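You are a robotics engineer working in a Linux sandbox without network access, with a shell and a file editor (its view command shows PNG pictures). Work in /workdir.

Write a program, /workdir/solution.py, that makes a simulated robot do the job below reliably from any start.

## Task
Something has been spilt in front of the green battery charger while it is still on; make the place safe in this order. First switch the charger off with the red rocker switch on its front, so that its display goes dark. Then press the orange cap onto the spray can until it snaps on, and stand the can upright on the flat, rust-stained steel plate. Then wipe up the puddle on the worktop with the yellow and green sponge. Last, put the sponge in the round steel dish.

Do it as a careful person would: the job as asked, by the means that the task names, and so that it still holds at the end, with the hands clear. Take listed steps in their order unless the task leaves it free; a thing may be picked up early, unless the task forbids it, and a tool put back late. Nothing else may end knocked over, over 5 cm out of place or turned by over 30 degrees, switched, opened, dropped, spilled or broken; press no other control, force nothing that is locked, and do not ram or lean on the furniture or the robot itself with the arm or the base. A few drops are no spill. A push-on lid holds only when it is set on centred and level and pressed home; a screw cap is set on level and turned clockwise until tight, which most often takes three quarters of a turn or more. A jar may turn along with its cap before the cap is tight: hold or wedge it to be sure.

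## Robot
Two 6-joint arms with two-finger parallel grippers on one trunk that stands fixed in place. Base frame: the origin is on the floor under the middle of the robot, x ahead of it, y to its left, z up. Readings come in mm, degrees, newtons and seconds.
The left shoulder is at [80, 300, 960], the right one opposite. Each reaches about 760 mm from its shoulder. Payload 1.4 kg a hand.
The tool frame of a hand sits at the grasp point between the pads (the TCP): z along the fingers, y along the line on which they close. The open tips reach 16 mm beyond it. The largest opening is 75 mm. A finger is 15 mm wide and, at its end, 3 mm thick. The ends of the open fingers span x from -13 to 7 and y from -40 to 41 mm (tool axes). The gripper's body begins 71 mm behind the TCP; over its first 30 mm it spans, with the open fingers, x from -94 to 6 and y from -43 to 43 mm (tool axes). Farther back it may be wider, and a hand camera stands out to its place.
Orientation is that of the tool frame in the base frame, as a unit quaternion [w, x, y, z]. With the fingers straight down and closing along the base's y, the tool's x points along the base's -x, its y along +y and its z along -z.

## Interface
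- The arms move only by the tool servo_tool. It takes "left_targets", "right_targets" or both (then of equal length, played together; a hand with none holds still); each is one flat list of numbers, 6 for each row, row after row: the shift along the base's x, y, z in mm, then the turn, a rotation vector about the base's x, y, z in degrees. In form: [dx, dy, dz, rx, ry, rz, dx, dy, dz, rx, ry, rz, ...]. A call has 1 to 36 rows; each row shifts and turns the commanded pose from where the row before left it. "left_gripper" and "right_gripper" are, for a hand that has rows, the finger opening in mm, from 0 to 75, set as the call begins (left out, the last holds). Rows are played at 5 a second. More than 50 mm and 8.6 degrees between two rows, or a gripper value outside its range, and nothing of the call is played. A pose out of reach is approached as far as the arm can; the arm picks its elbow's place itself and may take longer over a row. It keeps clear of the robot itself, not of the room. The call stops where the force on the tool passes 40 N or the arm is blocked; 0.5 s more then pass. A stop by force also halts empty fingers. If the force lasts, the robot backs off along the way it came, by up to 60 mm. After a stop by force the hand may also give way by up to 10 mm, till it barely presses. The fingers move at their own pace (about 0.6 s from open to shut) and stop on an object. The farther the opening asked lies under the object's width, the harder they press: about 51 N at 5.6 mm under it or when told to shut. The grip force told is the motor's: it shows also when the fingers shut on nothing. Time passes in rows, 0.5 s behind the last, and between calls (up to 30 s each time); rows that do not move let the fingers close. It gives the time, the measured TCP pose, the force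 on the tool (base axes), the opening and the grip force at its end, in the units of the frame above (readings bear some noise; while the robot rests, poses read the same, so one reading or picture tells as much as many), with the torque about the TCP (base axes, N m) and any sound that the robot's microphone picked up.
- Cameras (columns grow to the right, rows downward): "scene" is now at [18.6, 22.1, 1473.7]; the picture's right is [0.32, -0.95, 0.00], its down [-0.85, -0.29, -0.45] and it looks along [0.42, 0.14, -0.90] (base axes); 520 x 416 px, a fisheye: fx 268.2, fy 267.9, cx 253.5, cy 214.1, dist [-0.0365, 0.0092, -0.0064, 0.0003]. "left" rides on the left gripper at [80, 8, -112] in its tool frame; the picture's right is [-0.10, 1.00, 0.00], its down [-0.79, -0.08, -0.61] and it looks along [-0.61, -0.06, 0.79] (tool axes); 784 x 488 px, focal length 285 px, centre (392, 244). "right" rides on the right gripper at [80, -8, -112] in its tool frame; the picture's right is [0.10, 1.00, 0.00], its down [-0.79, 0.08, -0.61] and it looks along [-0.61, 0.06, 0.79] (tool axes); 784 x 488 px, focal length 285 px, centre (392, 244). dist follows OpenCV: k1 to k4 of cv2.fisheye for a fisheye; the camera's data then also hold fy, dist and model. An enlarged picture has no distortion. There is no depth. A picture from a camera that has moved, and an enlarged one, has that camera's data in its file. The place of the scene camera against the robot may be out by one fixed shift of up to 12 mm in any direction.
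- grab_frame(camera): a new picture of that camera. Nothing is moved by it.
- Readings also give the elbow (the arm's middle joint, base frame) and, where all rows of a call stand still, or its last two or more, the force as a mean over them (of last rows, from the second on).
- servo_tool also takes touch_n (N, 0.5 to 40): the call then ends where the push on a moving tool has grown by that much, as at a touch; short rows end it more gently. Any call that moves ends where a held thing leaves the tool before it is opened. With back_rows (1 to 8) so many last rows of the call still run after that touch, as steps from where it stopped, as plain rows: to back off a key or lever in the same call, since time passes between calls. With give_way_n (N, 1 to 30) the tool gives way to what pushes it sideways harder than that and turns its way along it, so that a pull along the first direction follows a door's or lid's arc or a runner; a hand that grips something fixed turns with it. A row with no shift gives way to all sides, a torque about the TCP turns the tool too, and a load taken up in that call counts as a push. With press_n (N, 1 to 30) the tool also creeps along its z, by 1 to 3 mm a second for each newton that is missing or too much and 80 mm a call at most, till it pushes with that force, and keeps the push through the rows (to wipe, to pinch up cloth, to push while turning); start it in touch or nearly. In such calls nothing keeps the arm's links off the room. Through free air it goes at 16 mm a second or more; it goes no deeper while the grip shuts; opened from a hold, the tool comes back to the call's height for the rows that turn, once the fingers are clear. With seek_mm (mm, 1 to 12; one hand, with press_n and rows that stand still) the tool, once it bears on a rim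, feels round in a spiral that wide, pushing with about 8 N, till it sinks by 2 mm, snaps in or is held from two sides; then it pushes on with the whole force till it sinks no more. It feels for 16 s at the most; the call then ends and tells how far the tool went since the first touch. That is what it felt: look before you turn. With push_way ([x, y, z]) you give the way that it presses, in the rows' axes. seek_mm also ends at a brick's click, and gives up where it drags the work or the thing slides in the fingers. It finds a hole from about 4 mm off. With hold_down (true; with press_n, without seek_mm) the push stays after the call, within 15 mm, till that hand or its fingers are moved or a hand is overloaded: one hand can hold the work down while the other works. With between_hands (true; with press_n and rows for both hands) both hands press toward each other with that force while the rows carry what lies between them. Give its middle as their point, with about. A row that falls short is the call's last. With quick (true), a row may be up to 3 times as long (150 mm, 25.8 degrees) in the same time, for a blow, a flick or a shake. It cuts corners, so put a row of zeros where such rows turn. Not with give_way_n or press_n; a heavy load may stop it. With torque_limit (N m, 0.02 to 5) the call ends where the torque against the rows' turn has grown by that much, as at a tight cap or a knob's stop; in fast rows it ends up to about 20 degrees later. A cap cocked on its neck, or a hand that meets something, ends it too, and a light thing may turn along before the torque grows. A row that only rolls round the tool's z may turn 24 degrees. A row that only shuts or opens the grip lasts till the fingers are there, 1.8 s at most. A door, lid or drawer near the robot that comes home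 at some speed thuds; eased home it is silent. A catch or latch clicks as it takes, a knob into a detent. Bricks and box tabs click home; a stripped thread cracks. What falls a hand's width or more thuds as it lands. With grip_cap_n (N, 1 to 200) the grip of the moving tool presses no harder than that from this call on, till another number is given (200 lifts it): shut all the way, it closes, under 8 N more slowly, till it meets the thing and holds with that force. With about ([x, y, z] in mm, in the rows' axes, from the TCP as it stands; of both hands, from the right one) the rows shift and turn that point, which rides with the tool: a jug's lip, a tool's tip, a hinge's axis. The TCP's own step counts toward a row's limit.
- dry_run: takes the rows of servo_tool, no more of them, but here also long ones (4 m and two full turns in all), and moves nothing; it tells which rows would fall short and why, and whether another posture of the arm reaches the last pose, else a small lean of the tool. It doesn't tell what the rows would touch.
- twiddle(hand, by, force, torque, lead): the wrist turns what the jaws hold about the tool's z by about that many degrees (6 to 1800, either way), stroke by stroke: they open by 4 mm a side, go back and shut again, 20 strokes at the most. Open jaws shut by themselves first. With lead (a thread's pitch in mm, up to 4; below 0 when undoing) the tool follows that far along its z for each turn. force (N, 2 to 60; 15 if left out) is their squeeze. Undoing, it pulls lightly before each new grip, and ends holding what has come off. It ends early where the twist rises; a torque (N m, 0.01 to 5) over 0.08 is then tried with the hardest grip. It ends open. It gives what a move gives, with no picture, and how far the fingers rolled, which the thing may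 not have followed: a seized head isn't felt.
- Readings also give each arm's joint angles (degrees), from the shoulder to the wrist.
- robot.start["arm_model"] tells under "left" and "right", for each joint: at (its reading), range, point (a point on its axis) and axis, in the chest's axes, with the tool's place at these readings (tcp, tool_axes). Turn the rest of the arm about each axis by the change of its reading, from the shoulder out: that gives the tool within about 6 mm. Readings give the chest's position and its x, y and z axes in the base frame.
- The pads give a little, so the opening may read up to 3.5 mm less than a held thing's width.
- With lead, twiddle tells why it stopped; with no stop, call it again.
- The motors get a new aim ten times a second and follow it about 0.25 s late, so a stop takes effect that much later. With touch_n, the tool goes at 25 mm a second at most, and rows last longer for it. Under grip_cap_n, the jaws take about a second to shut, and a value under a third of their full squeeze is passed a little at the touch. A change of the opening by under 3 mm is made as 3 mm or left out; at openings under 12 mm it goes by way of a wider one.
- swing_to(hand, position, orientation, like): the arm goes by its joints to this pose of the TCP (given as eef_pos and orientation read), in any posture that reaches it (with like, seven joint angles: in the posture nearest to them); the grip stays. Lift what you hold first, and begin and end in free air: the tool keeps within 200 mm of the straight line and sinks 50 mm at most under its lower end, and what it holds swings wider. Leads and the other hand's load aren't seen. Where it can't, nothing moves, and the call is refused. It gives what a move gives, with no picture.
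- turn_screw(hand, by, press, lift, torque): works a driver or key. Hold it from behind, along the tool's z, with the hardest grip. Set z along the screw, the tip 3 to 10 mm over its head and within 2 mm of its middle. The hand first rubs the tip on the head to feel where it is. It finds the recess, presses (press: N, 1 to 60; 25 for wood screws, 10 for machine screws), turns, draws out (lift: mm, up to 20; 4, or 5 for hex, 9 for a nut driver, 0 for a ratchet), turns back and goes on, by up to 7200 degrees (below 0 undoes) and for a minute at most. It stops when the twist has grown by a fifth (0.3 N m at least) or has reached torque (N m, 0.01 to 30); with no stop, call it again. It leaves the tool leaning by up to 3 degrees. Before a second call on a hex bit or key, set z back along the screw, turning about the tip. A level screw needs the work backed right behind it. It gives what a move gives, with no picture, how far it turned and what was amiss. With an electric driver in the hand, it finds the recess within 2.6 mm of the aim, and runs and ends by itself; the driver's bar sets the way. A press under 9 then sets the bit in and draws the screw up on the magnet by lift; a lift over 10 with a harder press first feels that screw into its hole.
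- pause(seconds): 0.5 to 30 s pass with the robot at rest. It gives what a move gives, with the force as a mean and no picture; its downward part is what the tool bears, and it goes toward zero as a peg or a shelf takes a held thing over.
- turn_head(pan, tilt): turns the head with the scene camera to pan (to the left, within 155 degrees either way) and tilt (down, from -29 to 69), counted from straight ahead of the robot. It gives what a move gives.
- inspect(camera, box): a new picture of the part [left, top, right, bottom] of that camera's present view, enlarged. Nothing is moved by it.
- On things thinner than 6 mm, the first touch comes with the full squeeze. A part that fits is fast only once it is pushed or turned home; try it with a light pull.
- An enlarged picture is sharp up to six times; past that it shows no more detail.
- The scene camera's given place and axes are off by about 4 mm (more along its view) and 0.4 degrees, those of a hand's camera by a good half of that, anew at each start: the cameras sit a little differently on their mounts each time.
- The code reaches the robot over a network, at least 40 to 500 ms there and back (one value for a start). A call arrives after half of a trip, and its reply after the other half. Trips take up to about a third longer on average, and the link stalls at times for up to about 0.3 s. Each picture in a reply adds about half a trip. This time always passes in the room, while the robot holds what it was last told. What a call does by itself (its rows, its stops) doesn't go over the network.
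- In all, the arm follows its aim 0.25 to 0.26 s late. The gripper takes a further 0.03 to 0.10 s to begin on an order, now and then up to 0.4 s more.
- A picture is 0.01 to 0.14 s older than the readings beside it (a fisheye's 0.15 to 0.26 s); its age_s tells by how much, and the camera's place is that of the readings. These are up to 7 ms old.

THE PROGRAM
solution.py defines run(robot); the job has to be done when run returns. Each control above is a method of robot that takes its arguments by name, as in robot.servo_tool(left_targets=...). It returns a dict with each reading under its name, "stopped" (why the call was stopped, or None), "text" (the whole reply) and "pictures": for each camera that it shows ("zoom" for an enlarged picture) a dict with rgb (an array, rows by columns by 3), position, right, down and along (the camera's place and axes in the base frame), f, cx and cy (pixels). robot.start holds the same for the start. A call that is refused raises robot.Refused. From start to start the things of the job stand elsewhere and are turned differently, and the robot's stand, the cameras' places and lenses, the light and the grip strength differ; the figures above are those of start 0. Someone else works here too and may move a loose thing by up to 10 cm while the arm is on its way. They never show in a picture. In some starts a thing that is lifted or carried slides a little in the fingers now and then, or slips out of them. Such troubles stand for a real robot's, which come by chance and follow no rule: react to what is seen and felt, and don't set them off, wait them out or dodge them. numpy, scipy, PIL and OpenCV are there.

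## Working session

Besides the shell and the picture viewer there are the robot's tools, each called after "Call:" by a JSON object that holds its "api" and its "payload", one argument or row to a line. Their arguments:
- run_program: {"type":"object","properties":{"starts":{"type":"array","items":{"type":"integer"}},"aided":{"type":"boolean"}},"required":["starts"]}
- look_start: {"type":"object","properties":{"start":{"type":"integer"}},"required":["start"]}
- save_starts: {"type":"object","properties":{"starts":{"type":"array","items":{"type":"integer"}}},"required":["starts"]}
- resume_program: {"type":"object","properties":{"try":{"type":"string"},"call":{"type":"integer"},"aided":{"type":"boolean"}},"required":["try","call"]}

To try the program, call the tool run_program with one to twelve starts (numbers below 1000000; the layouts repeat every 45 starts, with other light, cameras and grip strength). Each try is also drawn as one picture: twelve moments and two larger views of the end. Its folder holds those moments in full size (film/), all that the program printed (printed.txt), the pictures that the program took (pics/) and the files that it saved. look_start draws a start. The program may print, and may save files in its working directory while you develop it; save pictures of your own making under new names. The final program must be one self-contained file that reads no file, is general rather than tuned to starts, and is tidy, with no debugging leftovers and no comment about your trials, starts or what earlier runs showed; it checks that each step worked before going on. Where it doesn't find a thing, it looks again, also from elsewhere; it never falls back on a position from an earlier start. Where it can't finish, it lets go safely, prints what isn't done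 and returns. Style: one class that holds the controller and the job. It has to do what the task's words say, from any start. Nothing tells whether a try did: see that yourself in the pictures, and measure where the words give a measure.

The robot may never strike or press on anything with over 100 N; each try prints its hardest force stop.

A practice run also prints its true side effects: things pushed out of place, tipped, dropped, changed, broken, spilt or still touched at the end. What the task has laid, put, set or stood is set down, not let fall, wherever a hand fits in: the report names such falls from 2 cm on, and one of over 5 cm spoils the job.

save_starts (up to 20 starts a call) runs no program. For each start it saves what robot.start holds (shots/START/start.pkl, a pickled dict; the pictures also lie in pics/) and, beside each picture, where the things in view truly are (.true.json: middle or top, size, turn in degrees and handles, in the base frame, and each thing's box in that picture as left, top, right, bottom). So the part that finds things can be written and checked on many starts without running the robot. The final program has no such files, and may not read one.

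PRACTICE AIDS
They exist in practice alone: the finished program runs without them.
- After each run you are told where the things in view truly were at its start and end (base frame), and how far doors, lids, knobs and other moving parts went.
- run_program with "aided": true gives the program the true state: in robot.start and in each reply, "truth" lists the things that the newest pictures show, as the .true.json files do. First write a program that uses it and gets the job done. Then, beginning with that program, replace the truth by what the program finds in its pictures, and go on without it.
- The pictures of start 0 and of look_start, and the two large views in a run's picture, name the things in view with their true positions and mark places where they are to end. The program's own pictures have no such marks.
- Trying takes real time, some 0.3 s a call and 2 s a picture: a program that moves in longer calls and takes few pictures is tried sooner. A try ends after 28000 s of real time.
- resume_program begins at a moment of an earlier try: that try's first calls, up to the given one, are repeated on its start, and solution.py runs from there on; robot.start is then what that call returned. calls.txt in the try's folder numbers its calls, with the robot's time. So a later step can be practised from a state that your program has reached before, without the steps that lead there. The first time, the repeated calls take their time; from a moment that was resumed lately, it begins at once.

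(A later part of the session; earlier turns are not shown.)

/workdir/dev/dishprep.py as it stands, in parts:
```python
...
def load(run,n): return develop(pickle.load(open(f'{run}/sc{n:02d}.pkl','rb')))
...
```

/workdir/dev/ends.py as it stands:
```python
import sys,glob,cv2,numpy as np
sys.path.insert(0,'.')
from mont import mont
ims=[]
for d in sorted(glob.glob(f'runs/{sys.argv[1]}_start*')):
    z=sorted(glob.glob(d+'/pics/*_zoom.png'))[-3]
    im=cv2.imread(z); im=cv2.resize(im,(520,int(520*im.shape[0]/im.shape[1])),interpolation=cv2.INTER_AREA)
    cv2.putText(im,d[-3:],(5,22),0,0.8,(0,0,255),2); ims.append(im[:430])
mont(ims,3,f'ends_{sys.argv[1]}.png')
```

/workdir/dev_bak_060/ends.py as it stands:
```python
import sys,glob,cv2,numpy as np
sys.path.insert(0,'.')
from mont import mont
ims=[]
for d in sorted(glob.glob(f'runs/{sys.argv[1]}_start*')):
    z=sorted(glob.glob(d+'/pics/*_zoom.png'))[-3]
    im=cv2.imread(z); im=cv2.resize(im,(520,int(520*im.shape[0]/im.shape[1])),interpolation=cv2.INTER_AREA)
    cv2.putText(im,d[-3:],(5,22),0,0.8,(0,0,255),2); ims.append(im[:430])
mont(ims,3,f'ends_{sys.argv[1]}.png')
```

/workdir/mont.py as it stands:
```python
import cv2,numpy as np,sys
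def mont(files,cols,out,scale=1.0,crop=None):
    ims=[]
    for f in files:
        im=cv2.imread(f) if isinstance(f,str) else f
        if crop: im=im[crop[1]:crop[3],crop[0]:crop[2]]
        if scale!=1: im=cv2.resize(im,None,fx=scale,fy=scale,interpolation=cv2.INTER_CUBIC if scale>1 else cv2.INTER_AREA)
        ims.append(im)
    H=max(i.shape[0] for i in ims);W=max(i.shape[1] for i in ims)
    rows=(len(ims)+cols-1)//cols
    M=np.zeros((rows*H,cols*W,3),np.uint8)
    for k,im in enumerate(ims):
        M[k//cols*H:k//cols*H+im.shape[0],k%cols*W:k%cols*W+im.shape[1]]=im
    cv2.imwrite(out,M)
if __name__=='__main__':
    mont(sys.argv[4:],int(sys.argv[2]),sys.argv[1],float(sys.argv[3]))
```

Call:
{"api": "run_program", "payload": {
  "starts": [228,229,230,231,232,233,234,235,236,237,238,239]
}}

```text
start 228: the program ran to its end; ended at 377 s after 219 calls; force stops 0; side effects: none; picture: runs/062_start228/film.png
truly, at the start (base frame, mm): charger switch middle [719.0, 180.0, 979.0], turned to 12.0 degrees (shut -12.0, open 12.0); brake cleaner can middle [649.0, 251.0, 991.0], turned -175.0 degrees; steel plate middle [620.0, 365.0, 916.0], turned 0.0 degrees; sponge middle [546.0, -320.0, 926.0]; steel parts dish middle [687.0, -293.0, 931.0], turned -90.0 degrees; lid middle [600.0, 140.0, 933.0], turned -90.0 degrees; eighth drawer middle [710.0, -505.0, 757.0], slid to 0.0 (shut 0.0, open 420.0); battery charger middle [800.0, 240.0, 997.0], turned -90.0 degrees; seventh drawer middle [710.0, 49.0, 757.0], slid to 0.0 (shut 0.0, open 420.0); socket case lid middle [671.0, 634.0, 920.0], turned to -0.0 degrees (shut 180.0, open 0.0); red charger lead middle [817.0, 187.0, 921.0]; black charger lead middle [830.0, 236.0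, 915.0]; sixth drawer middle [710.0, 580.0, 757.0], slid to 0.0 (shut 0.0, open 420.0)
truly, at the end (base frame, mm): charger switch middle [719.0, 180.0, 977.0], turned to -12.0 degrees (shut -12.0, open 12.0); brake cleaner can middle [626.0, 367.0, 1003.0], turned -164.0 degrees; steel plate middle [620.0, 365.0, 916.0], turned 0.0 degrees; sponge middle [690.0, -289.0, 940.0]; steel parts dish middle [687.0, -293.0, 931.0], turned -90.0 degrees; lid middle [626.0, 367.0, 1075.0], turned -68.0 degrees
truly, parts that move: charger switch turns from -12 (shut) to 12 (open) degrees: 12 at the start, -12 to 12 on the way, -12 at the end; eighth drawer slides from 0 (shut) to 420 (open) mm: 0 at the start, 0 to 0 on the way, 0 at the end; seventh drawer slides from 0 (shut) to 420 (open) mm: 0 at the start, 0 to 0 on the way, 0 at the end; socket case lid turns from 180 (shut) to 0 (open) degrees: -0 at the start, -0 to -0 on the way, -0 at the end; sixth drawer slides from 0 (shut) to 420 (open) mm: 0 at the start, 0 to 0 on the way, 0 at the end; nail slides from 0 (shut) to 32 (open) mm: 0 at the start, 0 to 0 on the way, 0 at the end; air switch turns from -12 (shut) to 12 (open) degrees: -12 at the start, -12 to -12 on the way, -12 at the end; boost switch turns from -12 (shut) to 12 (open) degrees: -12 at the start, -12 to -12 on the way, -12 at the end
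The job is done.

start 229: the program ran to its end; ended at 314 s after 222 calls; force stops 0; side effects: none; picture: runs/062_start229/film.png
truly, at the start (base frame, mm): charger switch middle [669.0, 180.0, 979.0], turned to 12.0 degrees (shut -12.0, open 12.0); brake cleaner can middle [523.0, 253.0, 991.0], turned -105.0 degrees; steel plate middle [570.0, 365.0, 916.0], turned 0.0 degrees; sponge middle [519.0, -225.0, 926.0]; steel parts dish middle [681.0, -305.0, 931.0], turned 94.0 degrees; lid middle [550.0, 140.0, 933.0], turned -90.0 degrees; eighth drawer middle [660.0, -505.0, 757.0], slid to 0.0 (shut 0.0, open 420.0); air chuck middle [775.0, -492.0, 919.0], turned -180.0 degrees; 13 mm wrench middle [816.0, -160.0, 914.0], turned 10.0 degrees; air hose middle [841.0, -325.0, 916.0]
truly, at the end (base frame, mm): charger switch middle [669.0, 180.0, 977.0], turned to -12.0 degrees (shut -12.0, open 12.0); brake cleaner can middle [552.0, 367.0, 1003.0], turned -92.0 degrees; steel plate middle [570.0, 365.0, 916.0], turned 0.0 degrees; sponge middle [687.0, -303.0, 940.0]; steel parts dish middle [681.0, -305.0, 931.0], turned 94.0 degrees; lid middle [552.0, 367.0, 1075.0], turned -94.0 degrees; socket case lid middle [621.0, 634.0, 920.0], turned to -0.0 degrees (shut 180.0, open 0.0)
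truly, parts that move: charger switch turns from -12 (shut) to 12 (open) degrees: 12 at the start, -12 to 12 on the way, -12 at the end; eighth drawer slides from 0 (shut) to 420 (open) mm: 0 at the start, 0 to 0 on the way, 0 at the end; socket case lid turns from 180 (shut) to 0 (open) degrees: -0 at the start, -0 to -0 on the way, -0 at the end; seventh drawer slides from 0 (shut) to 420 (open) mm: 0 at the start, 0 to 0 on the way, 0 at the end; sixth drawer slides from 0 (shut) to 420 (open) mm: 0 at the start, 0 to 0 on the way, 0 at the end; nail slides from 0 (shut) to 32 (open) mm: 0 at the start, 0 to 0 on the way, 0 at the end; air switch turns from -12 (shut) to 12 (open) degrees: -12 at the start, -12 to -12 on the way, -12 at the end; boost switch turns from -12 (shut) to 12 (open) degrees: -12 at the start, -12 to -12 on the way, -12 at the end
The job is done.

start 230: the program ran to its end; ended at 317 s after 193 calls; force stops 0; side effects: none; picture: runs/062_start230/film.png
truly, at the start (base frame, mm): charger switch middle [669.0, 180.0, 979.0], turned to 12.0 degrees (shut -12.0, open 12.0); brake cleaner can middle [544.0, 231.0, 991.0], turned 176.0 degrees; steel plate middle [560.0, 356.0, 916.0], turned -11.0 degrees; sponge middle [505.0, -207.0, 926.0]; steel parts dish middle [665.0, -378.0, 931.0], turned 82.0 degrees; eighth drawer middle [660.0, -505.0, 757.0], slid to 0.0 (shut 0.0, open 420.0); lid middle [550.0, 140.0, 933.0], turned -90.0 degrees; air chuck middle [775.0, -492.0, 919.0], turned -180.0 degrees; 13 mm wrench middle [816.0, -160.0, 914.0], turned 10.0 degrees; air hose middle [841.0, -325.0, 916.0]
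truly, at the end (base frame, mm): charger switch middle [669.0, 180.0, 977.0], turned to -12.0 degrees (shut -12.0, open 12.0); brake cleaner can middle [567.0, 351.0, 1003.0], turned -168.0 degrees; steel plate middle [560.0, 356.0, 916.0], turned -11.0 degrees; sponge middle [667.0, -378.0, 940.0]; steel parts dish middle [665.0, -378.0, 931.0], turned 82.0 degrees; lid middle [567.0, 351.0, 1075.0], turned -133.0 degrees; socket case lid middle [621.0, 634.0, 920.0], turned to -0.0 degrees (shut 180.0, open 0.0)
truly, parts that move: charger switch turns from -12 (shut) to 12 (open) degrees: 12 at the start, -12 to 12 on the way, -12 at the end; eighth drawer slides from 0 (shut) to 420 (open) mm: 0 at the start, 0 to 0 on the way, 0 at the end; socket case lid turns from 180 (shut) to 0 (open) degrees: -0 at the start, -0 to -0 on the way, -0 at the end; seventh drawer slides from 0 (shut) to 420 (open) mm: 0 at the start, 0 to 0 on the way, 0 at the end; nail slides from 0 (shut) to 32 (open) mm: 0 at the start, 0 to 0 on the way, 0 at the end; sixth drawer slides from 0 (shut) to 420 (open) mm: 0 at the start, 0 to 0 on the way, 0 at the end; test button slides from 0 (shut) to 2 (open) mm: -0 at the start, -0 to -0 on the way, -0 at the end; light button slides from 0 (shut) to 2 (open) mm: -0 at the start, -0 to -0 on the way, -0 at the end
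The job is done.

start 231: the program ran to its end; ended at 369 s after 224 calls; force stops 0; side effects: none; picture: runs/062_start231/film.png
truly, at the start (base frame, mm): charger switch middle [669.0, 130.0, 979.0], turned to 12.0 degrees (shut -12.0, open 12.0); brake cleaner can middle [501.0, 175.0, 991.0], turned 179.0 degrees; steel plate middle [570.0, 315.0, 916.0], turned 0.0 degrees; sponge middle [574.0, -253.0, 926.0]; steel parts dish middle [576.0, -410.0, 931.0], turned 171.0 degrees; lid middle [550.0, 90.0, 933.0], turned -90.0 degrees; socket case lid middle [621.0, 584.0, 920.0], turned to -0.0 degrees (shut 180.0, open 0.0); sixth drawer middle [660.0, 530.0, 757.0], slid to 0.0 (shut 0.0, open 420.0); battery charger middle [750.0, 190.0, 997.0], turned -90.0 degrees; eighth drawer middle [660.0, -555.0, 757.0], slid to 0.0 (shut 0.0, open 420.0); black charger lead middle [780.0, 186.0, 915.0]; red charger lead middle [767.0, 137.0, 921.0]; seventh drawer middle [660.0, -1.0, 757.0], slid to 0.0 (shut 0.0, open 420.0); 13 mm wrench middle [816.0, -210.0, 914.0], turned 10.0 degrees; air chuck middle [775.0, -542.0, 919.0], turned -180.0 degrees
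truly, at the end (base frame, mm): charger switch middle [669.0, 130.0, 977.0], turned to -11.9 degrees (shut -12.0, open 12.0); brake cleaner can middle [571.0, 311.0, 1003.0], turned -166.0 degrees; steel plate middle [570.0, 315.0, 916.0], turned 0.0 degrees; sponge middle [577.0, -405.0, 940.0]; steel parts dish middle [576.0, -410.0, 931.0], turned 171.0 degrees; lid middle [571.0, 311.0, 1075.0], turned -125.0 degrees; socket case lid middle [621.0, 584.0, 920.0], turned to -0.0 degrees (shut 180.0, open 0.0)
truly, parts that move: charger switch turns from -12 (shut) to 12 (open) degrees: 12 at the start, -11.9 to 12 on the way, -11.9 at the end; socket case lid turns from 180 (shut) to 0 (open) degrees: -0 at the start, -0 to -0 on the way, -0 at the end; sixth drawer slides from 0 (shut) to 420 (open) mm: 0 at the start, 0 to 0 on the way, 0 at the end; eighth drawer slides from 0 (shut) to 420 (open) mm: 0 at the start, 0 to 0 on the way, 0 at the end; seventh drawer slides from 0 (shut) to 420 (open) mm: 0 at the start, 0 to 0 on the way, 0 at the end; nail slides from 0 (shut) to 32 (open) mm: 0 at the start, 0 to 0 on the way, 0 at the end; test button slides from 0 (shut) to 2 (open) mm: -0 at the start, -0 to -0 on the way, -0 at the end; light button slides from 0 (shut) to 2 (open) mm: -0 at the start, -0 to -0 on the way, -0 at the end
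The job is done.

start 232: the program ran to its end; ended at 310 s after 220 calls; force stops 0; side effects: none; picture: runs/062_start232/film.png
truly, at the start (base frame, mm): charger switch middle [619.0, 130.0, 979.0], turned to 12.0 degrees (shut -12.0, open 12.0); brake cleaner can middle [524.0, 200.0, 991.0], turned 101.0 degrees; steel plate middle [528.0, 327.0, 916.0], turned 179.0 degrees; sponge middle [458.0, -275.0, 926.0]; steel parts dish middle [525.0, -417.0, 931.0], turned -176.0 degrees; lid middle [500.0, 90.0, 933.0], turned -90.0 degrees; socket case lid middle [571.0, 584.0, 920.0], turned to -0.0 degrees (shut 180.0, open 0.0); sixth drawer middle [610.0, 530.0, 757.0], slid to 0.0 (shut 0.0, open 420.0); battery charger middle [700.0, 190.0, 997.0], turned -90.0 degrees; eighth drawer middle [610.0, -555.0, 757.0], slid to 0.0 (shut 0.0, open 420.0); black charger lead middle [730.0, 186.0, 915.0]; red charger lead middle [717.0, 137.0, 921.0]; seventh drawer middle [610.0, -1.0, 757.0], slid to 0.0 (shut 0.0, open 420.0)
truly, at the end (base frame, mm): charger switch middle [619.0, 130.0, 977.0], turned to -11.9 degrees (shut -12.0, open 12.0); brake cleaner can middle [531.0, 326.0, 1003.0], turned 120.0 degrees; steel plate middle [528.0, 327.0, 916.0], turned 179.0 degrees; sponge middle [532.0, -420.0, 940.0]; steel parts dish middle [525.0, -417.0, 931.0], turned -176.0 degrees; lid middle [531.0, 326.0, 1075.0], turned -74.0 degrees; socket case lid middle [571.0, 584.0, 920.0], turned to -0.0 degrees (shut 180.0, open 0.0)
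truly, parts that move: charger switch turns from -12 (shut) to 12 (open) degrees: 12 at the start, -12 to 12 on the way, -11.9 at the end; socket case lid turns from 180 (shut) to 0 (open) degrees: -0 at the start, -0 to -0 on the way, -0 at the end; sixth drawer slides from 0 (shut) to 420 (open) mm: 0 at the start, 0 to 0 on the way, 0 at the end; eighth drawer slides from 0 (shut) to 420 (open) mm: 0 at the start, 0 to 0 on the way, 0 at the end; seventh drawer slides from 0 (shut) to 420 (open) mm: 0 at the start, 0 to 0 on the way, 0 at the end; nail slides from 0 (shut) to 32 (open) mm: 0 at the start, 0 to 0 on the way, 0 at the end; air switch turns from -12 (shut) to 12 (open) degrees: -12 at the start, -12 to -12 on the way, -12 at the end; light button slides from 0 (shut) to 2 (open) mm: -0 at the start, -0 to -0 on the way, -0 at the end
The job is done.

start 233: the program ran to its end; ended at 270 s after 186 calls; force stops 0; side effects: none; picture: runs/062_start233/film.png
truly, at the start (base frame, mm): charger switch middle [669.0, 180.0, 979.0], turned to 12.0 degrees (shut -12.0, open 12.0); brake cleaner can middle [598.0, 240.0, 991.0], turned -32.0 degrees; steel plate middle [570.0, 365.0, 916.0], turned 0.0 degrees; sponge middle [505.0, -228.0, 926.0]; steel parts dish middle [594.0, -357.0, 931.0], turned -5.0 degrees; lid middle [550.0, 140.0, 933.0], turned -90.0 degrees; battery charger middle [750.0, 240.0, 997.0], turned -90.0 degrees; seventh drawer middle [660.0, 49.0, 757.0], slid to 0.0 (shut 0.0, open 420.0); red charger lead middle [767.0, 187.0, 921.0]; black charger lead middle [780.0, 236.0, 915.0]; socket case lid middle [621.0, 634.0, 920.0], turned to -0.0 degrees (shut 180.0, open 0.0); sixth drawer middle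 [660.0, 580.0, 757.0], slid to 0.0 (shut 0.0, open 420.0); eighth drawer middle [660.0, -505.0, 757.0], slid to 0.0 (shut 0.0, open 420.0); black charger clamp middle [755.0, 33.0, 919.0], turned 180.0 degrees
truly, at the end (base frame, mm): charger switch middle [669.0, 180.0, 977.0], turned to -12.0 degrees (shut -12.0, open 12.0); brake cleaner can middle [577.0, 365.0, 1003.0], turned -19.0 degrees; steel plate middle [570.0, 365.0, 916.0], turned 0.0 degrees; sponge middle [600.0, -357.0, 940.0]; steel parts dish middle [594.0, -357.0, 931.0], turned -5.0 degrees; lid middle [577.0, 365.0, 1075.0], turned -66.0 degrees; socket case lid middle [621.0, 634.0, 920.0], turned to -0.0 degrees (shut 180.0, open 0.0)
truly, parts that move: charger switch turns from -12 (shut) to 12 (open) degrees: 12 at the start, -12 to 12 on the way, -12 at the end; seventh drawer slides from 0 (shut) to 420 (open) mm: 0 at the start, 0 to 0 on the way, 0 at the end; socket case lid turns from 180 (shut) to 0 (open) degrees: -0 at the start, -0 to -0 on the way, -0 at the end; sixth drawer slides from 0 (shut) to 420 (open) mm: 0 at the start, 0 to 0 on the way, 0 at the end; eighth drawer slides from 0 (shut) to 420 (open) mm: 0 at the start, 0 to 0 on the way, 0 at the end; nail slides from 0 (shut) to 32 (open) mm: 0 at the start, 0 to 0 on the way, 0 at the end; air switch turns from -12 (shut) to 12 (open) degrees: -12 at the start, -12 to -12 on the way, -12 at the end; light button slides from 0 (shut) to 2 (open) mm: -0 at the start, -0 to -0 on the way, -0 at the end
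The job is done.

start 234: the program ran to its end; ended at 359 s after 185 calls; force stops 0; side effects: none; picture: runs/062_start234/film.png
truly, at the start (base frame, mm): charger switch middle [669.0, 130.0, 979.0], turned to 12.0 degrees (shut -12.0, open 12.0); brake cleaner can middle [587.0, 190.0, 991.0], turned -106.0 degrees; steel plate middle [547.0, 318.0, 916.0], turned -173.0 degrees; sponge middle [566.0, -275.0, 926.0]; steel parts dish middle [634.0, -440.0, 931.0], turned -7.0 degrees; lid middle [550.0, 90.0, 933.0], turned -90.0 degrees; socket case lid middle [621.0, 584.0, 920.0], turned to -0.0 degrees (shut 180.0, open 0.0); sixth drawer middle [660.0, 530.0, 757.0], slid to 0.0 (shut 0.0, open 420.0); battery charger middle [750.0, 190.0, 997.0], turned -90.0 degrees; eighth drawer middle [660.0, -555.0, 757.0], slid to 0.0 (shut 0.0, open 420.0); black charger lead middle [780.0, 186.0, 915.0]; red charger lead middle [767.0, 137.0, 921.0]; seventh drawer middle [660.0, -1.0, 757.0], slid to 0.0 (shut 0.0, open 420.0); 13 mm wrench middle [816.0, -210.0, 914.0], turned 10.0 degrees; air chuck middle [775.0, -542.0, 919.0], turned -180.0 degrees
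truly, at the end (base frame, mm): charger switch middle [669.0, 130.0, 977.0], turned to -12.0 degrees (shut -12.0, open 12.0); brake cleaner can middle [553.0, 321.0, 1003.0], turned -94.0 degrees; steel plate middle [547.0, 318.0, 916.0], turned -173.0 degrees; sponge middle [634.0, -439.0, 940.0]; steel parts dish middle [634.0, -440.0, 931.0], turned -7.0 degrees; lid middle [553.0, 321.0, 1075.0], turned -76.0 degrees; socket case lid middle [621.0, 584.0, 920.0], turned to -0.0 degrees (shut 180.0, open 0.0)
truly, parts that move: charger switch turns from -12 (shut) to 12 (open) degrees: 12 at the start, -12 to 12 on the way, -12 at the end; socket case lid turns from 180 (shut) to 0 (open) degrees: -0 at the start, -0 to -0 on the way, -0 at the end; sixth drawer slides from 0 (shut) to 420 (open) mm: 0 at the start, 0 to 0 on the way, 0 at the end; eighth drawer slides from 0 (shut) to 420 (open) mm: 0 at the start, 0 to 0 on the way, 0 at the end; seventh drawer slides from 0 (shut) to 420 (open) mm: 0 at the start, 0 to 0 on the way, 0 at the end; nail slides from 0 (shut) to 32 (open) mm: 0 at the start, 0 to 0 on the way, 0 at the end; test button slides from 0 (shut) to 2 (open) mm: -0 at the start, -0 to -0 on the way, -0 at the end; boost switch turns from -12 (shut) to 12 (open) degrees: -12 at the start, -12 to -12 on the way, -12 at the end
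The job is done.

start 235: the program ran to its end; ended at 230 s after 192 calls; force stops 0; side effects: lubricant can tipped; sponge was laid on the spill, not wiped over it; picture: runs/062_start235/film.png
truly, at the start (base frame, mm): charger switch middle [619.0, 180.0, 979.0], turned to 12.0 degrees (shut -12.0, open 12.0); brake cleaner can middle [457.0, 236.0, 991.0], turned 26.0 degrees; steel plate middle [520.0, 365.0, 916.0], turned 0.0 degrees; sponge middle [540.0, -207.0, 926.0]; steel parts dish middle [547.0, -361.0, 931.0], turned 8.0 degrees; lid middle [500.0, 140.0, 933.0], turned -90.0 degrees; eighth drawer middle [610.0, -505.0, 757.0], slid to 0.0 (shut 0.0, open 420.0); battery charger middle [700.0, 240.0, 997.0], turned -90.0 degrees; seventh drawer middle [610.0, 49.0, 757.0], slid to 0.0 (shut 0.0, open 420.0); socket case lid middle [571.0, 634.0, 920.0], turned to -0.0 degrees (shut 180.0, open 0.0); red charger lead middle [717.0, 187.0, 921.0]; black charger lead middle [730.0, 236.0, 915.0]; sixth drawer middle [610.0, 580.0, 757.0], slid to 0.0 (shut 0.0, open 420.0)
truly, at the end (base frame, mm): charger switch middle [619.0, 180.0, 977.0], turned to -12.0 degrees (shut -12.0, open 12.0); brake cleaner can middle [477.0, 314.0, 955.0], turned 70.0 degrees; steel plate middle [520.0, 365.0, 916.0], turned 0.0 degrees; sponge middle [540.0, -207.0, 926.0]; steel parts dish middle [547.0, -361.0, 931.0], turned 8.0 degrees; socket case lid middle [571.0, 634.0, 920.0], turned to -0.0 degrees (shut 180.0, open 0.0)
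truly, parts that move: charger switch turns from -12 (shut) to 12 (open) degrees: 12 at the start, -12 to 12 on the way, -12 at the end; eighth drawer slides from 0 (shut) to 420 (open) mm: 0 at the start, 0 to 0 on the way, 0 at the end; seventh drawer slides from 0 (shut) to 420 (open) mm: 0 at the start, 0 to 0 on the way, 0 at the end; socket case lid turns from 180 (shut) to 0 (open) degrees: -0 at the start, -0 to -0 on the way, -0 at the end; sixth drawer slides from 0 (shut) to 420 (open) mm: 0 at the start, 0 to 0 on the way, 0 at the end; nail slides from 0 (shut) to 32 (open) mm: 0 at the start, 0 to 0 on the way, 0 at the end
Trouble: the left hand does not get to its place.
Trouble: the capped can is not to be seen.
Trouble: the capped can is not to be seen.
Trouble: the capped can is not to be seen.
Trouble: the capped can is not to be seen.
Not done: stand the can on the plate; wipe up the puddle; put the sponge in the dish.

start 236: the program ran to its end; ended at 375 s after 233 calls; force stops 0; side effects: none; picture: runs/062_start236/film.png
truly, at the start (base frame, mm): charger switch middle [669.0, 130.0, 979.0], turned to 12.0 degrees (shut -12.0, open 12.0); brake cleaner can middle [503.0, 203.0, 991.0], turned -92.0 degrees; steel plate middle [570.0, 315.0, 916.0], turned 0.0 degrees; sponge middle [606.0, -261.0, 926.0]; steel parts dish middle [612.0, -424.0, 931.0], turned 7.0 degrees; lid middle [550.0, 90.0, 933.0], turned -90.0 degrees; socket case lid middle [621.0, 584.0, 920.0], turned to -0.0 degrees (shut 180.0, open 0.0); sixth drawer middle [660.0, 530.0, 757.0], slid to 0.0 (shut 0.0, open 420.0); battery charger middle [750.0, 190.0, 997.0], turned -90.0 degrees; eighth drawer middle [660.0, -555.0, 757.0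], slid to 0.0 (shut 0.0, open 420.0); black charger lead middle [780.0, 186.0, 915.0]; red charger lead middle [767.0, 137.0, 921.0]; seventh drawer middle [660.0, -1.0, 757.0], slid to 0.0 (shut 0.0, open 420.0); 13 mm wrench middle [816.0, -210.0, 914.0], turned 10.0 degrees; air chuck middle [775.0, -542.0, 919.0], turned -180.0 degrees; air hose middle [841.0, -375.0, 916.0]
truly, at the end (base frame, mm): charger switch middle [669.0, 130.0, 977.0], turned to -12.0 degrees (shut -12.0, open 12.0); brake cleaner can middle [567.0, 307.0, 1003.0], turned -76.0 degrees; steel plate middle [570.0, 315.0, 916.0], turned 0.0 degrees; sponge middle [614.0, -424.0, 940.0]; steel parts dish middle [612.0, -424.0, 931.0], turned 7.0 degrees; lid middle [567.0, 307.0, 1075.0], turned -97.0 degrees; socket case lid middle [621.0, 584.0, 920.0], turned to -0.0 degrees (shut 180.0, open 0.0)
truly, parts that move: charger switch turns from -12 (shut) to 12 (open) degrees: 12 at the start, -12 to 12 on the way, -12 at the end; socket case lid turns from 180 (shut) to 0 (open) degrees: -0 at the start, -0 to -0 on the way, -0 at the end; sixth drawer slides from 0 (shut) to 420 (open) mm: 0 at the start, 0 to 0 on the way, 0 at the end; eighth drawer slides from 0 (shut) to 420 (open) mm: 0 at the start, 0 to 0 on the way, 0 at the end; seventh drawer slides from 0 (shut) to 420 (open) mm: 0 at the start, 0 to 0 on the way, 0 at the end; nail slides from 0 (shut) to 32 (open) mm: 0 at the start, 0 to 0 on the way, 0 at the end; test button slides from 0 (shut) to 2 (open) mm: -0 at the start, -0 to -0 on the way, -0 at the end; light button slides from 0 (shut) to 2 (open) mm: -0 at the start, -0 to -0 on the way, -0 at the end
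Trouble: the cap seems to have been moved.
The job is done.

start 237: the program ran to its end; ended at 273 s after 193 calls; force stops 0; side effects: none; picture: runs/062_start237/film.png
truly, at the start (base frame, mm): charger switch middle [669.0, 230.0, 979.0], turned to 12.0 degrees (shut -12.0, open 12.0); brake cleaner can middle [511.0, 286.0, 991.0], turned -48.0 degrees; steel plate middle [570.0, 415.0, 916.0], turned 0.0 degrees; sponge middle [506.0, -172.0, 926.0]; steel parts dish middle [665.0, -269.0, 931.0], turned -77.0 degrees; lid middle [550.0, 190.0, 933.0], turned -90.0 degrees; eighth drawer middle [660.0, -455.0, 757.0], slid to 0.0 (shut 0.0, open 420.0); air chuck middle [775.0, -442.0, 919.0], turned -180.0 degrees; seventh drawer middle [660.0, 99.0, 757.0], slid to 0.0 (shut 0.0, open 420.0); air hose middle [841.0, -275.0, 916.0]
truly, at the end (base frame, mm): charger switch middle [669.0, 230.0, 977.0], turned to -12.0 degrees (shut -12.0, open 12.0); brake cleaner can middle [572.0, 423.0, 1003.0], turned -34.0 degrees; steel plate middle [570.0, 415.0, 916.0], turned 0.0 degrees; sponge middle [668.0, -268.0, 940.0]; steel parts dish middle [665.0, -269.0, 931.0], turned -77.0 degrees; lid middle [572.0, 423.0, 1075.0], turned -112.0 degrees
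truly, parts that move: charger switch turns from -12 (shut) to 12 (open) degrees: 12 at the start, -12 to 12 on the way, -12 at the end; eighth drawer slides from 0 (shut) to 420 (open) mm: 0 at the start, 0 to 0 on the way, 0 at the end; seventh drawer slides from 0 (shut) to 420 (open) mm: 0 at the start, 0 to 0 on the way, 0 at the end; socket case lid turns from 180 (shut) to 0 (open) degrees: -0 at the start, -0 to -0 on the way, -0 at the end; nail slides from 0 (shut) to 32 (open) mm: 0 at the start, 0 to 0 on the way, 0 at the end; sixth drawer slides from 0 (shut) to 420 (open) mm: 0 at the start, 0 to 0 on the way, 0 at the end; light button slides from 0 (shut) to 2 (open) mm: -0 at the start, -0 to -0 on the way, -0 at the end; test button slides from 0 (shut) to 2 (open) mm: -0 at the start, -0 to -0 on the way, -0 at the end
The job is done.

start 238: the program ran to its end; ended at 263 s after 188 calls; force stops 0; side effects: none; picture: runs/062_start238/film.png
truly, at the start (base frame, mm): charger switch middle [669.0, 180.0, 979.0], turned to 12.0 degrees (shut -12.0, open 12.0); brake cleaner can middle [559.0, 248.0, 991.0], turned -25.0 degrees; steel plate middle [570.0, 365.0, 916.0], turned 0.0 degrees; sponge middle [493.0, -257.0, 926.0]; steel parts dish middle [655.0, -326.0, 931.0], turned 113.0 degrees; lid middle [550.0, 140.0, 933.0], turned -90.0 degrees; eighth drawer middle [660.0, -505.0, 757.0], slid to 0.0 (shut 0.0, open 420.0)
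truly, at the end (base frame, mm): charger switch middle [669.0, 180.0, 977.0], turned to -12.0 degrees (shut -12.0, open 12.0); brake cleaner can middle [578.0, 372.0, 1003.0], turned -12.0 degrees; steel plate middle [570.0, 365.0, 916.0], turned 0.0 degrees; sponge middle [659.0, -328.0, 940.0]; steel parts dish middle [655.0, -326.0, 931.0], turned 113.0 degrees; lid middle [578.0, 372.0, 1075.0], turned -81.0 degrees; socket case lid middle [621.0, 634.0, 920.0], turned to -0.0 degrees (shut 180.0, open 0.0)
truly, parts that move: charger switch turns from -12 (shut) to 12 (open) degrees: 12 at the start, -12 to 12 on the way, -12 at the end; eighth drawer slides from 0 (shut) to 420 (open) mm: 0 at the start, 0 to 0 on the way, 0 at the end; socket case lid turns from 180 (shut) to 0 (open) degrees: -0 at the start, -0 to -0 on the way, -0 at the end; seventh drawer slides from 0 (shut) to 420 (open) mm: 0 at the start, 0 to 0 on the way, 0 at the end; nail slides from 0 (shut) to 32 (open) mm: 0 at the start, 0 to 0 on the way, 0 at the end; sixth drawer slides from 0 (shut) to 420 (open) mm: 0 at the start, 0 to 0 on the way, 0 at the end; boost switch turns from -12 (shut) to 12 (open) degrees: -12 at the start, -12 to -12 on the way, -12 at the end; air switch turns from -12 (shut) to 12 (open) degrees: -12 at the start, -12 to -12 on the way, -12 at the end
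The job is done.

start 239: the program ran to its end; ended at 289 s after 189 calls; force stops 0; side effects: none; picture: runs/062_start239/film.png
truly, at the start (base frame, mm): charger switch middle [669.0, 130.0, 979.0], turned to 12.0 degrees (shut -12.0, open 12.0); brake cleaner can middle [553.0, 181.0, 991.0], turned -4.0 degrees; steel plate middle [570.0, 315.0, 916.0], turned 0.0 degrees; sponge middle [528.0, -247.0, 926.0]; steel parts dish middle [634.0, -416.0, 931.0], turned -26.0 degrees; lid middle [550.0, 90.0, 933.0], turned -90.0 degrees; socket case lid middle [621.0, 584.0, 920.0], turned to -0.0 degrees (shut 180.0, open 0.0); sixth drawer middle [660.0, 530.0, 757.0], slid to 0.0 (shut 0.0, open 420.0); battery charger middle [750.0, 190.0, 997.0], turned -90.0 degrees; black charger lead middle [780.0, 186.0, 915.0]; red charger lead middle [767.0, 137.0, 921.0]; seventh drawer middle [660.0, -1.0, 757.0], slid to 0.0 (shut 0.0, open 420.0)
truly, at the end (base frame, mm): charger switch middle [669.0, 130.0, 977.0], turned to -12.0 degrees (shut -12.0, open 12.0); brake cleaner can middle [581.0, 315.0, 1003.0], turned 8.0 degrees; steel plate middle [570.0, 315.0, 916.0], turned 0.0 degrees; sponge middle [637.0, -414.0, 940.0]; steel parts dish middle [634.0, -416.0, 931.0], turned -26.0 degrees; lid middle [581.0, 315.0, 1075.0], turned -131.0 degrees; socket case lid middle [621.0, 584.0, 920.0], turned to -0.0 degrees (shut 180.0, open 0.0)
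truly, parts that move: charger switch turns from -12 (shut) to 12 (open) degrees: 12 at the start, -12 to 12 on the way, -12 at the end; socket case lid turns from 180 (shut) to 0 (open) degrees: -0 at the start, -0 to -0 on the way, -0 at the end; sixth drawer slides from 0 (shut) to 420 (open) mm: 0 at the start, 0 to 0 on the way, 0 at the end; seventh drawer slides from 0 (shut) to 420 (open) mm: 0 at the start, 0 to 0 on the way, 0 at the end; nail slides from 0 (shut) to 32 (open) mm: 0 at the start, 0 to 0 on the way, 0 at the end; eighth drawer slides from 0 (shut) to 420 (open) mm: 0 at the start, 0 to 0 on the way, 0 at the end; boost switch turns from -12 (shut) to 12 (open) degrees: -12 at the start, -12 to -12 on the way, -12 at the end; air switch turns from -12 (shut) to 12 (open) degrees: -12 at the start, -12 to -12 on the way, -12 at the end
The job is done.
```

```bash
cd /workdir; python3 dev/ends.py 061; python3 dev/ends.py 062; cmp solution.py final_061.py && echo same
```

```text
same
```

View /workdir/ends_061.png

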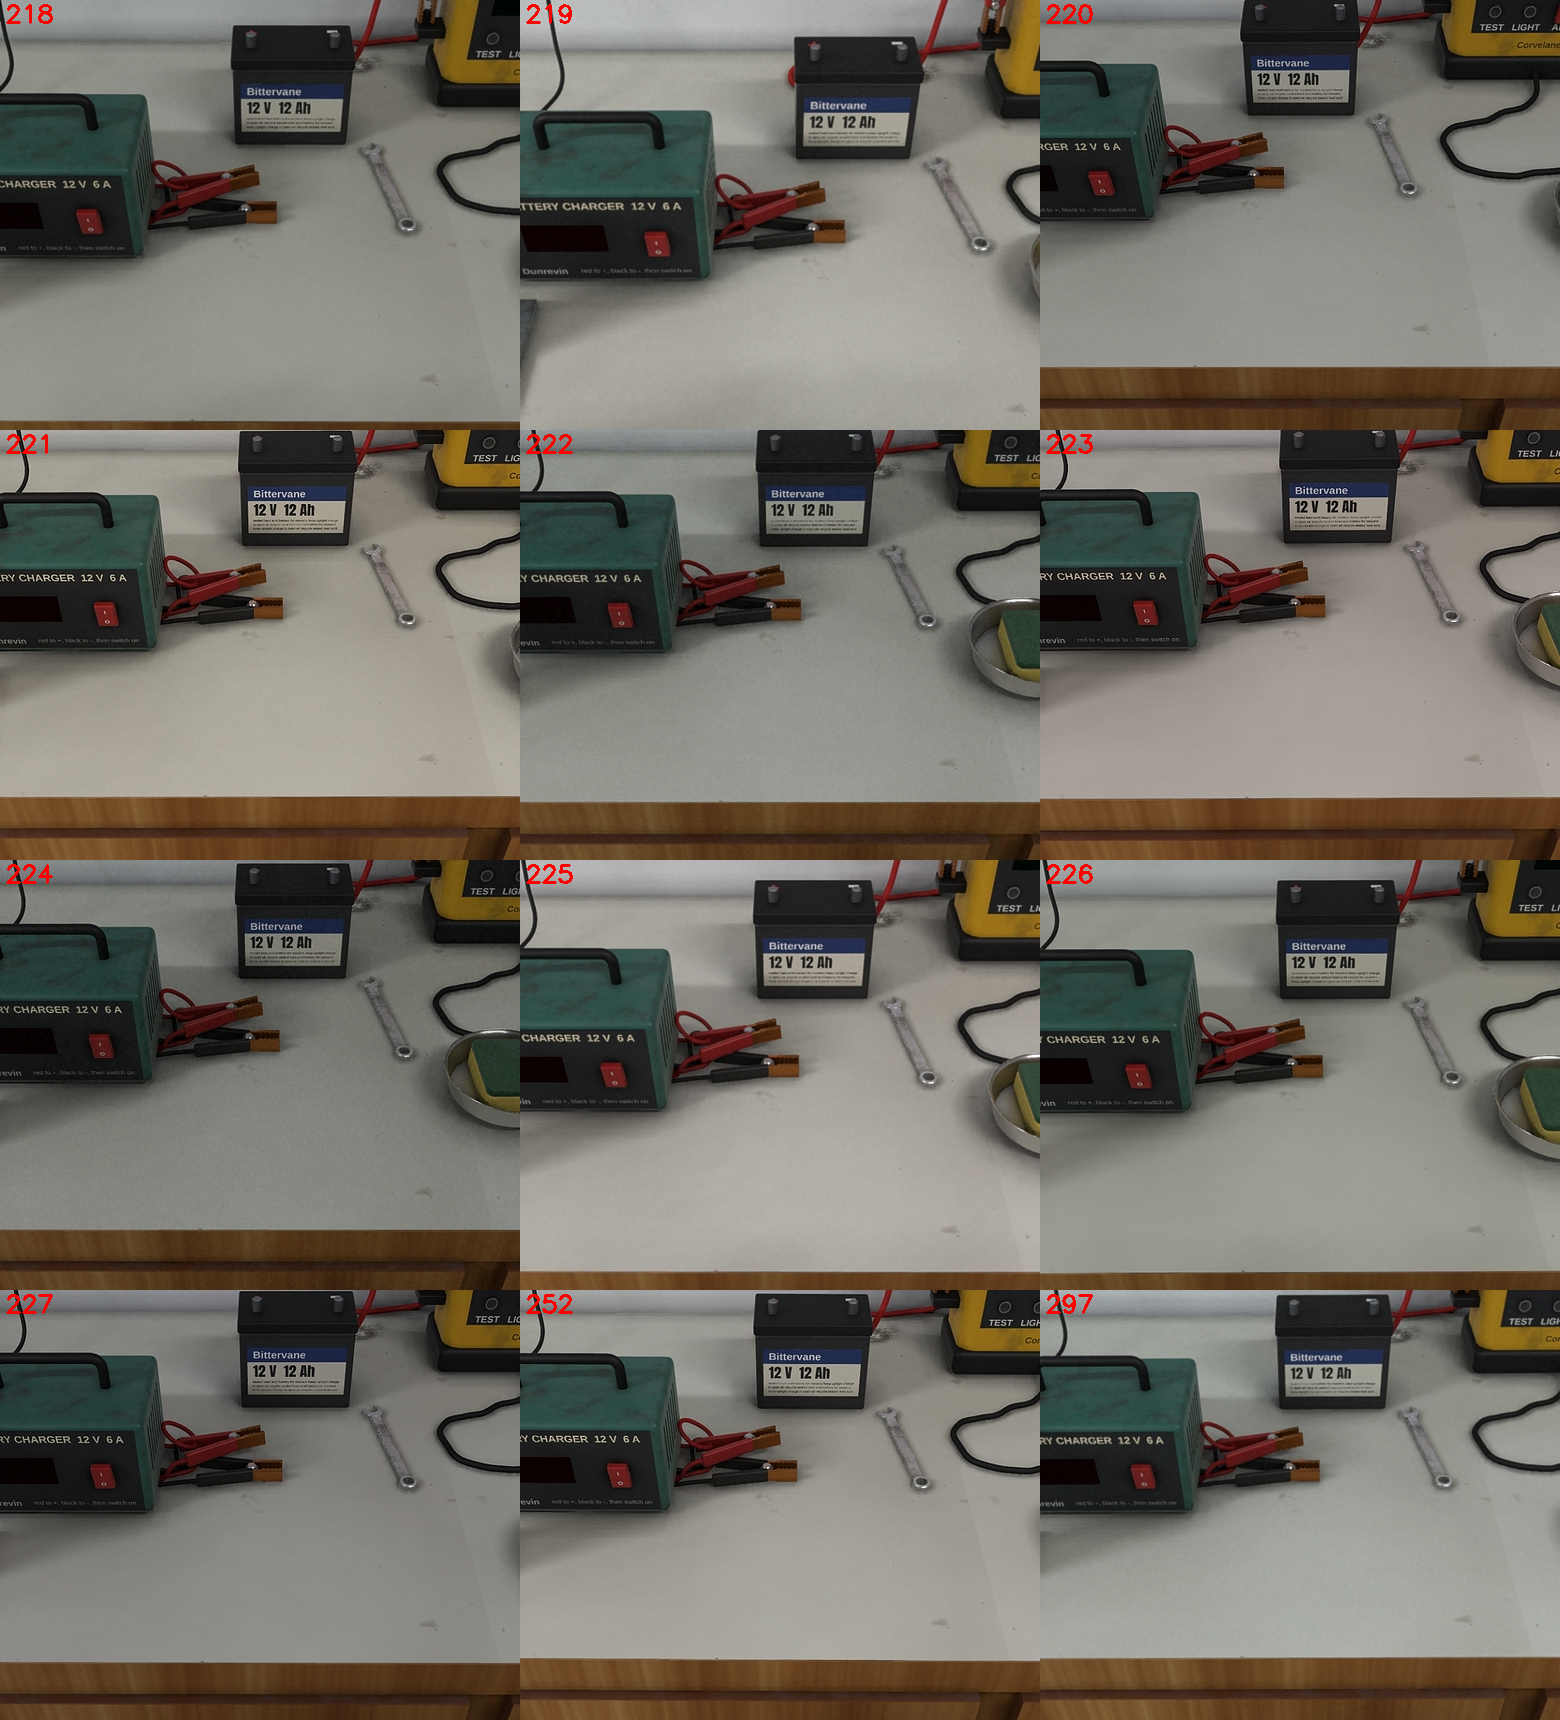

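View /workdir/ends_062.png

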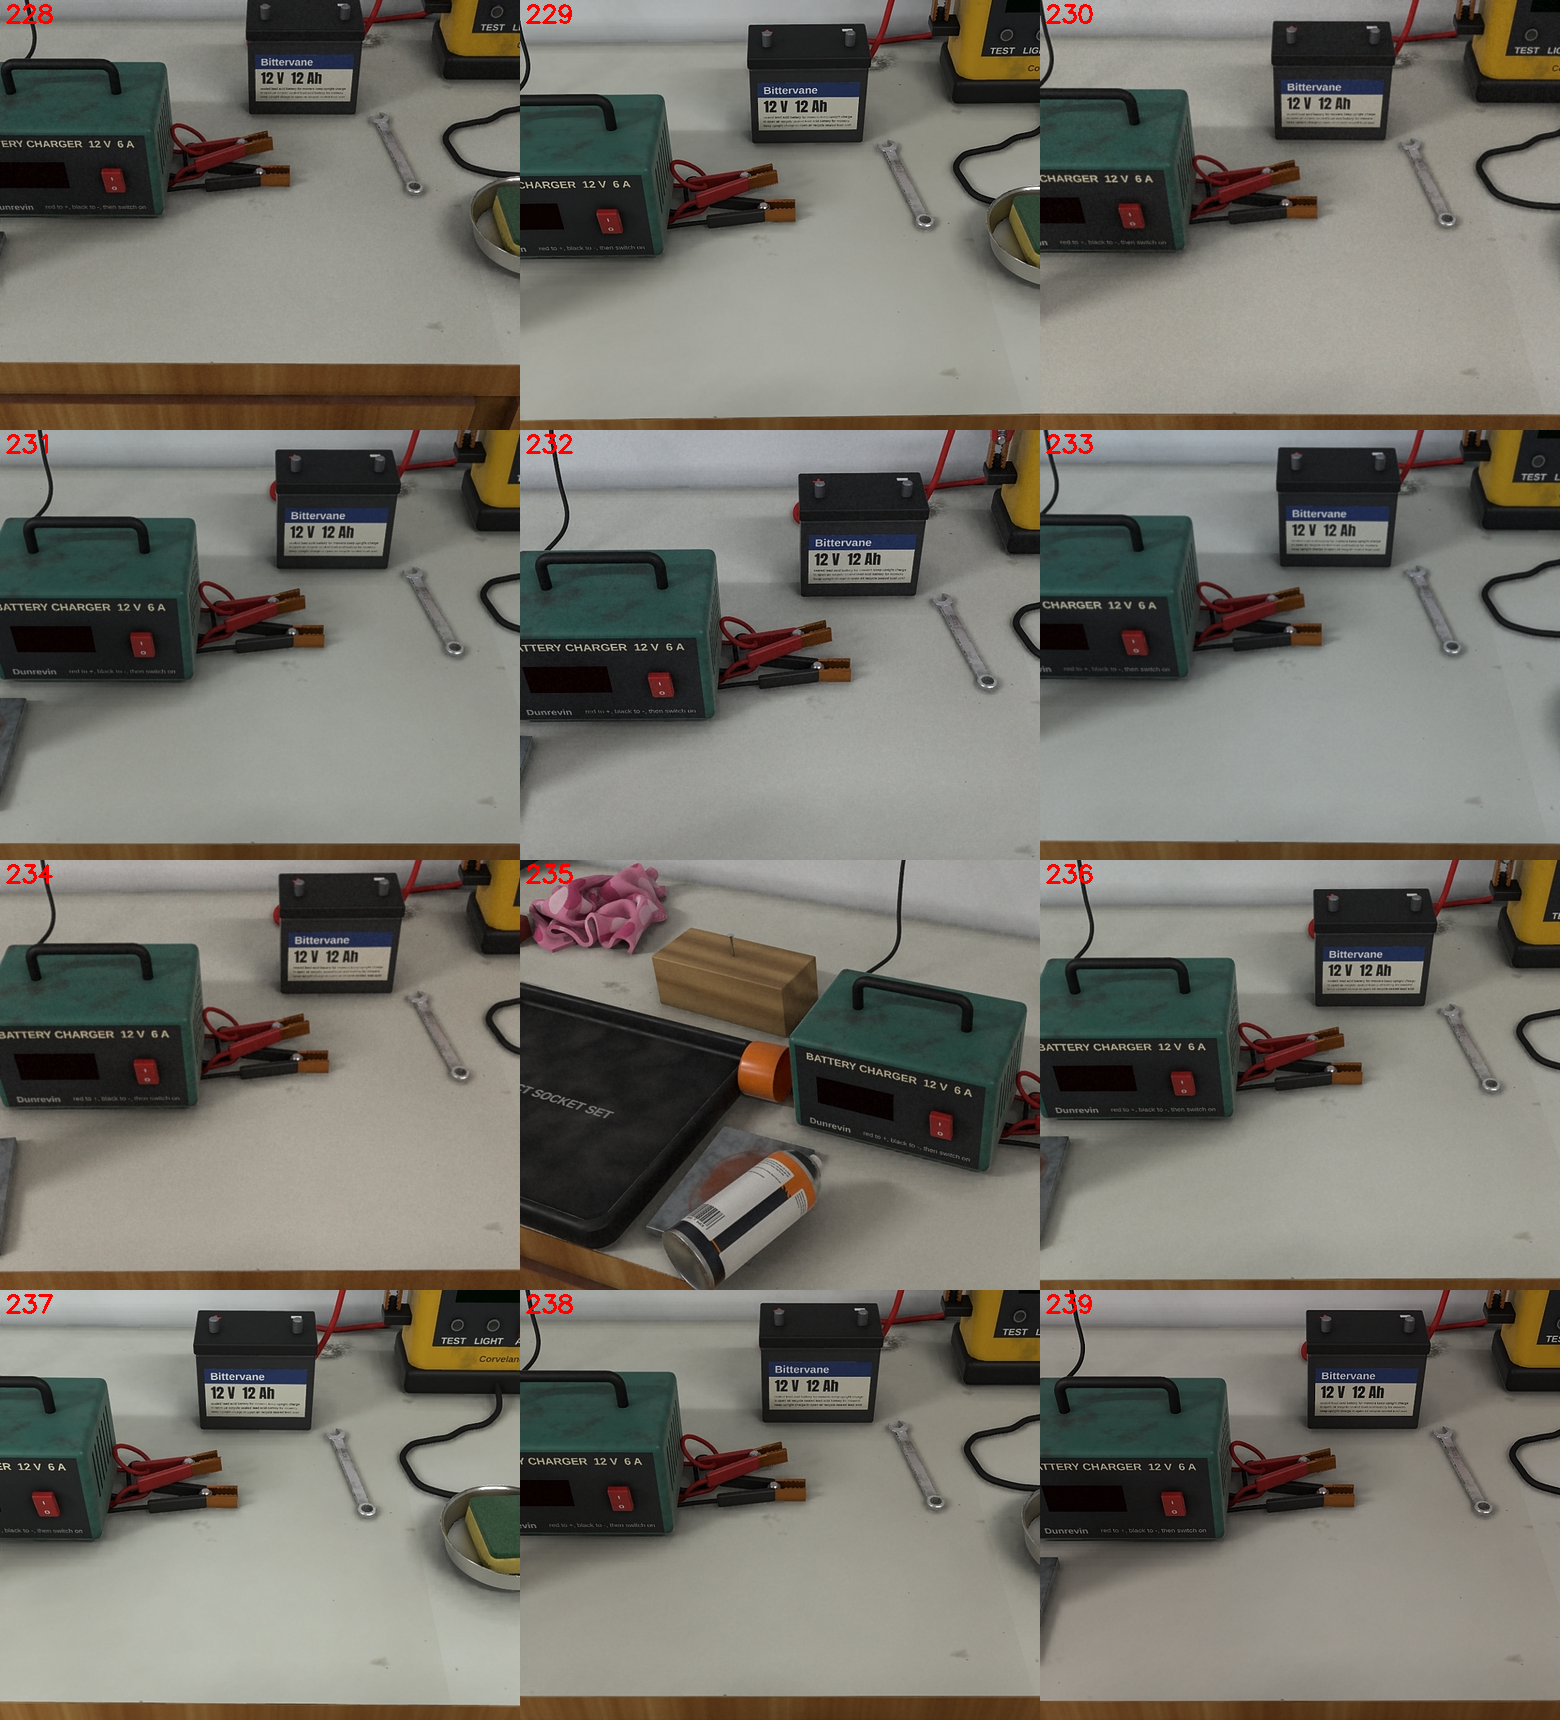

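```bash
cd /workdir; sed -n 75,140p runs/062_start235/calls.txt | tr '\n' ';'; echo; python3 - <<'E'
import glob,json
for f in sorted(glob.glob('runs/062_start235/pics/*.json'))[55:120]:
    j=json.load(open(f)); print(f[-14:], [round(x) for x in j['position']] if 'position' in j else list(j), end=' | ')
E
```

```text
75 110.6 s turn_head;76 110.7 s grab_frame;77 110.8 s inspect;78 111.6 s inspect;79 112.3 s inspect;80 113.9 s turn_head;81 114.0 s grab_frame;82 114.2 s inspect;83 114.9 s inspect;84 115.6 s inspect;85 117.7 s servo_tool;86 119.6 s servo_tool;87 122.0 s servo_tool;88 122.1 s inspect;89 122.3 s inspect;90 124.2 s servo_tool;91 124.3 s inspect;92 124.6 s inspect;93 127.2 s servo_tool;94 128.8 s servo_tool;95 130.6 s servo_tool;96 131.7 s servo_tool;97 133.5 s servo_tool;98 134.7 s servo_tool;99 134.8 s inspect;100 135.2 s inspect;101 136.8 s servo_tool;102 136.9 s inspect;103 138.5 s servo_tool;104 138.7 s inspect;105 140.2 s servo_tool;106 140.4 s inspect;107 142.6 s servo_tool;108 143.8 s servo_tool;109 145.0 s servo_tool;110 146.2 s servo_tool;111 150.0 s servo_tool;112 151.2 s servo_tool;113 152.8 s servo_tool;114 153.9 s turn_head;115 154.1 s grab_frame;116 154.2 s inspect;117 155.0 s inspect;118 155.6 s inspect;119 159.8 s servo_tool;120 160.9 s servo_tool;121 161.0 s inspect;122 161.4 s inspect;123 162.8 s servo_tool;124 162.9 s inspect;125 163.3 s inspect;126 163.7 s inspect;127 165.3 s servo_tool;128 171.1 s servo_tool;129 172.8 s servo_tool;130 175.0 s servo_tool;131 178.2 s servo_tool;132 179.2 s servo_tool;133 180.3 s turn_head;134 180.4 s grab_frame;135 180.6 s inspect;136 181.3 s inspect;137 182.1 s inspect;138 184.0 s turn_head;139 184.1 s grab_frame;140 184.2 s inspect;
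/147_zoom.json [45, 0, 1500] | /148_zoom.json [384, 348, 1050] | 157_scene.json [45, 0, 1500] | /158_zoom.json [45, 0, 1500] | /159_zoom.json [45, 0, 1500] | /160_zoom.json [45, 0, 1500] | 162_scene.json [47, 34, 1516] | /163_zoom.json [47, 34, 1516] | /164_zoom.json [47, 34, 1516] | 166_scene.json [47, -34, 1516] | /167_zoom.json [47, -34, 1516] | /168_zoom.json [47, -34, 1516] | 172_scene.json [45, 0, 1500] | /173_zoom.json [45, 0, 1500] | /174_zoom.json [45, 0, 1500] | /175_zoom.json [45, 0, 1500] | 177_scene.json [47, 34, 1516] | /178_zoom.json [47, 34, 1516] | /179_zoom.json [47, 34, 1516] | 181_scene.json [47, -34, 1516] | /182_zoom.json [47, -34, 1516] | /183_zoom.json [47, -34, 1516] | 187_scene.json [45, 0, 1500] | /188_zoom.json [45, 0, 1500] | /189_zoom.json [45, 0, 1500] | /190_zoom.json [45, 0, 1500] | 192_scene.json [47, 34, 1516] | /193_zoom.json [47, 34, 1516] | /194_zoom.json [47, 34, 1516] | 196_scene.json [47, -34, 1516] | /197_zoom.json [47, -34, 1516] | /198_zoom.json [47, -34, 1516] | 202_scene.json [45, 0, 1500] | /203_zoom.json [45, 0, 1500] | /204_zoom.json [45, 0, 1500] | /205_zoom.json [45, 0, 1500] | 207_scene.json [47, 34, 1516] | /208_zoom.json [47, 34, 1516] | /209_zoom.json [47, 34, 1516] | 211_scene.json [47, -34, 1516] | /212_zoom.json [47, -34, 1516] | /213_zoom.json [47, -34, 1516] | 
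```

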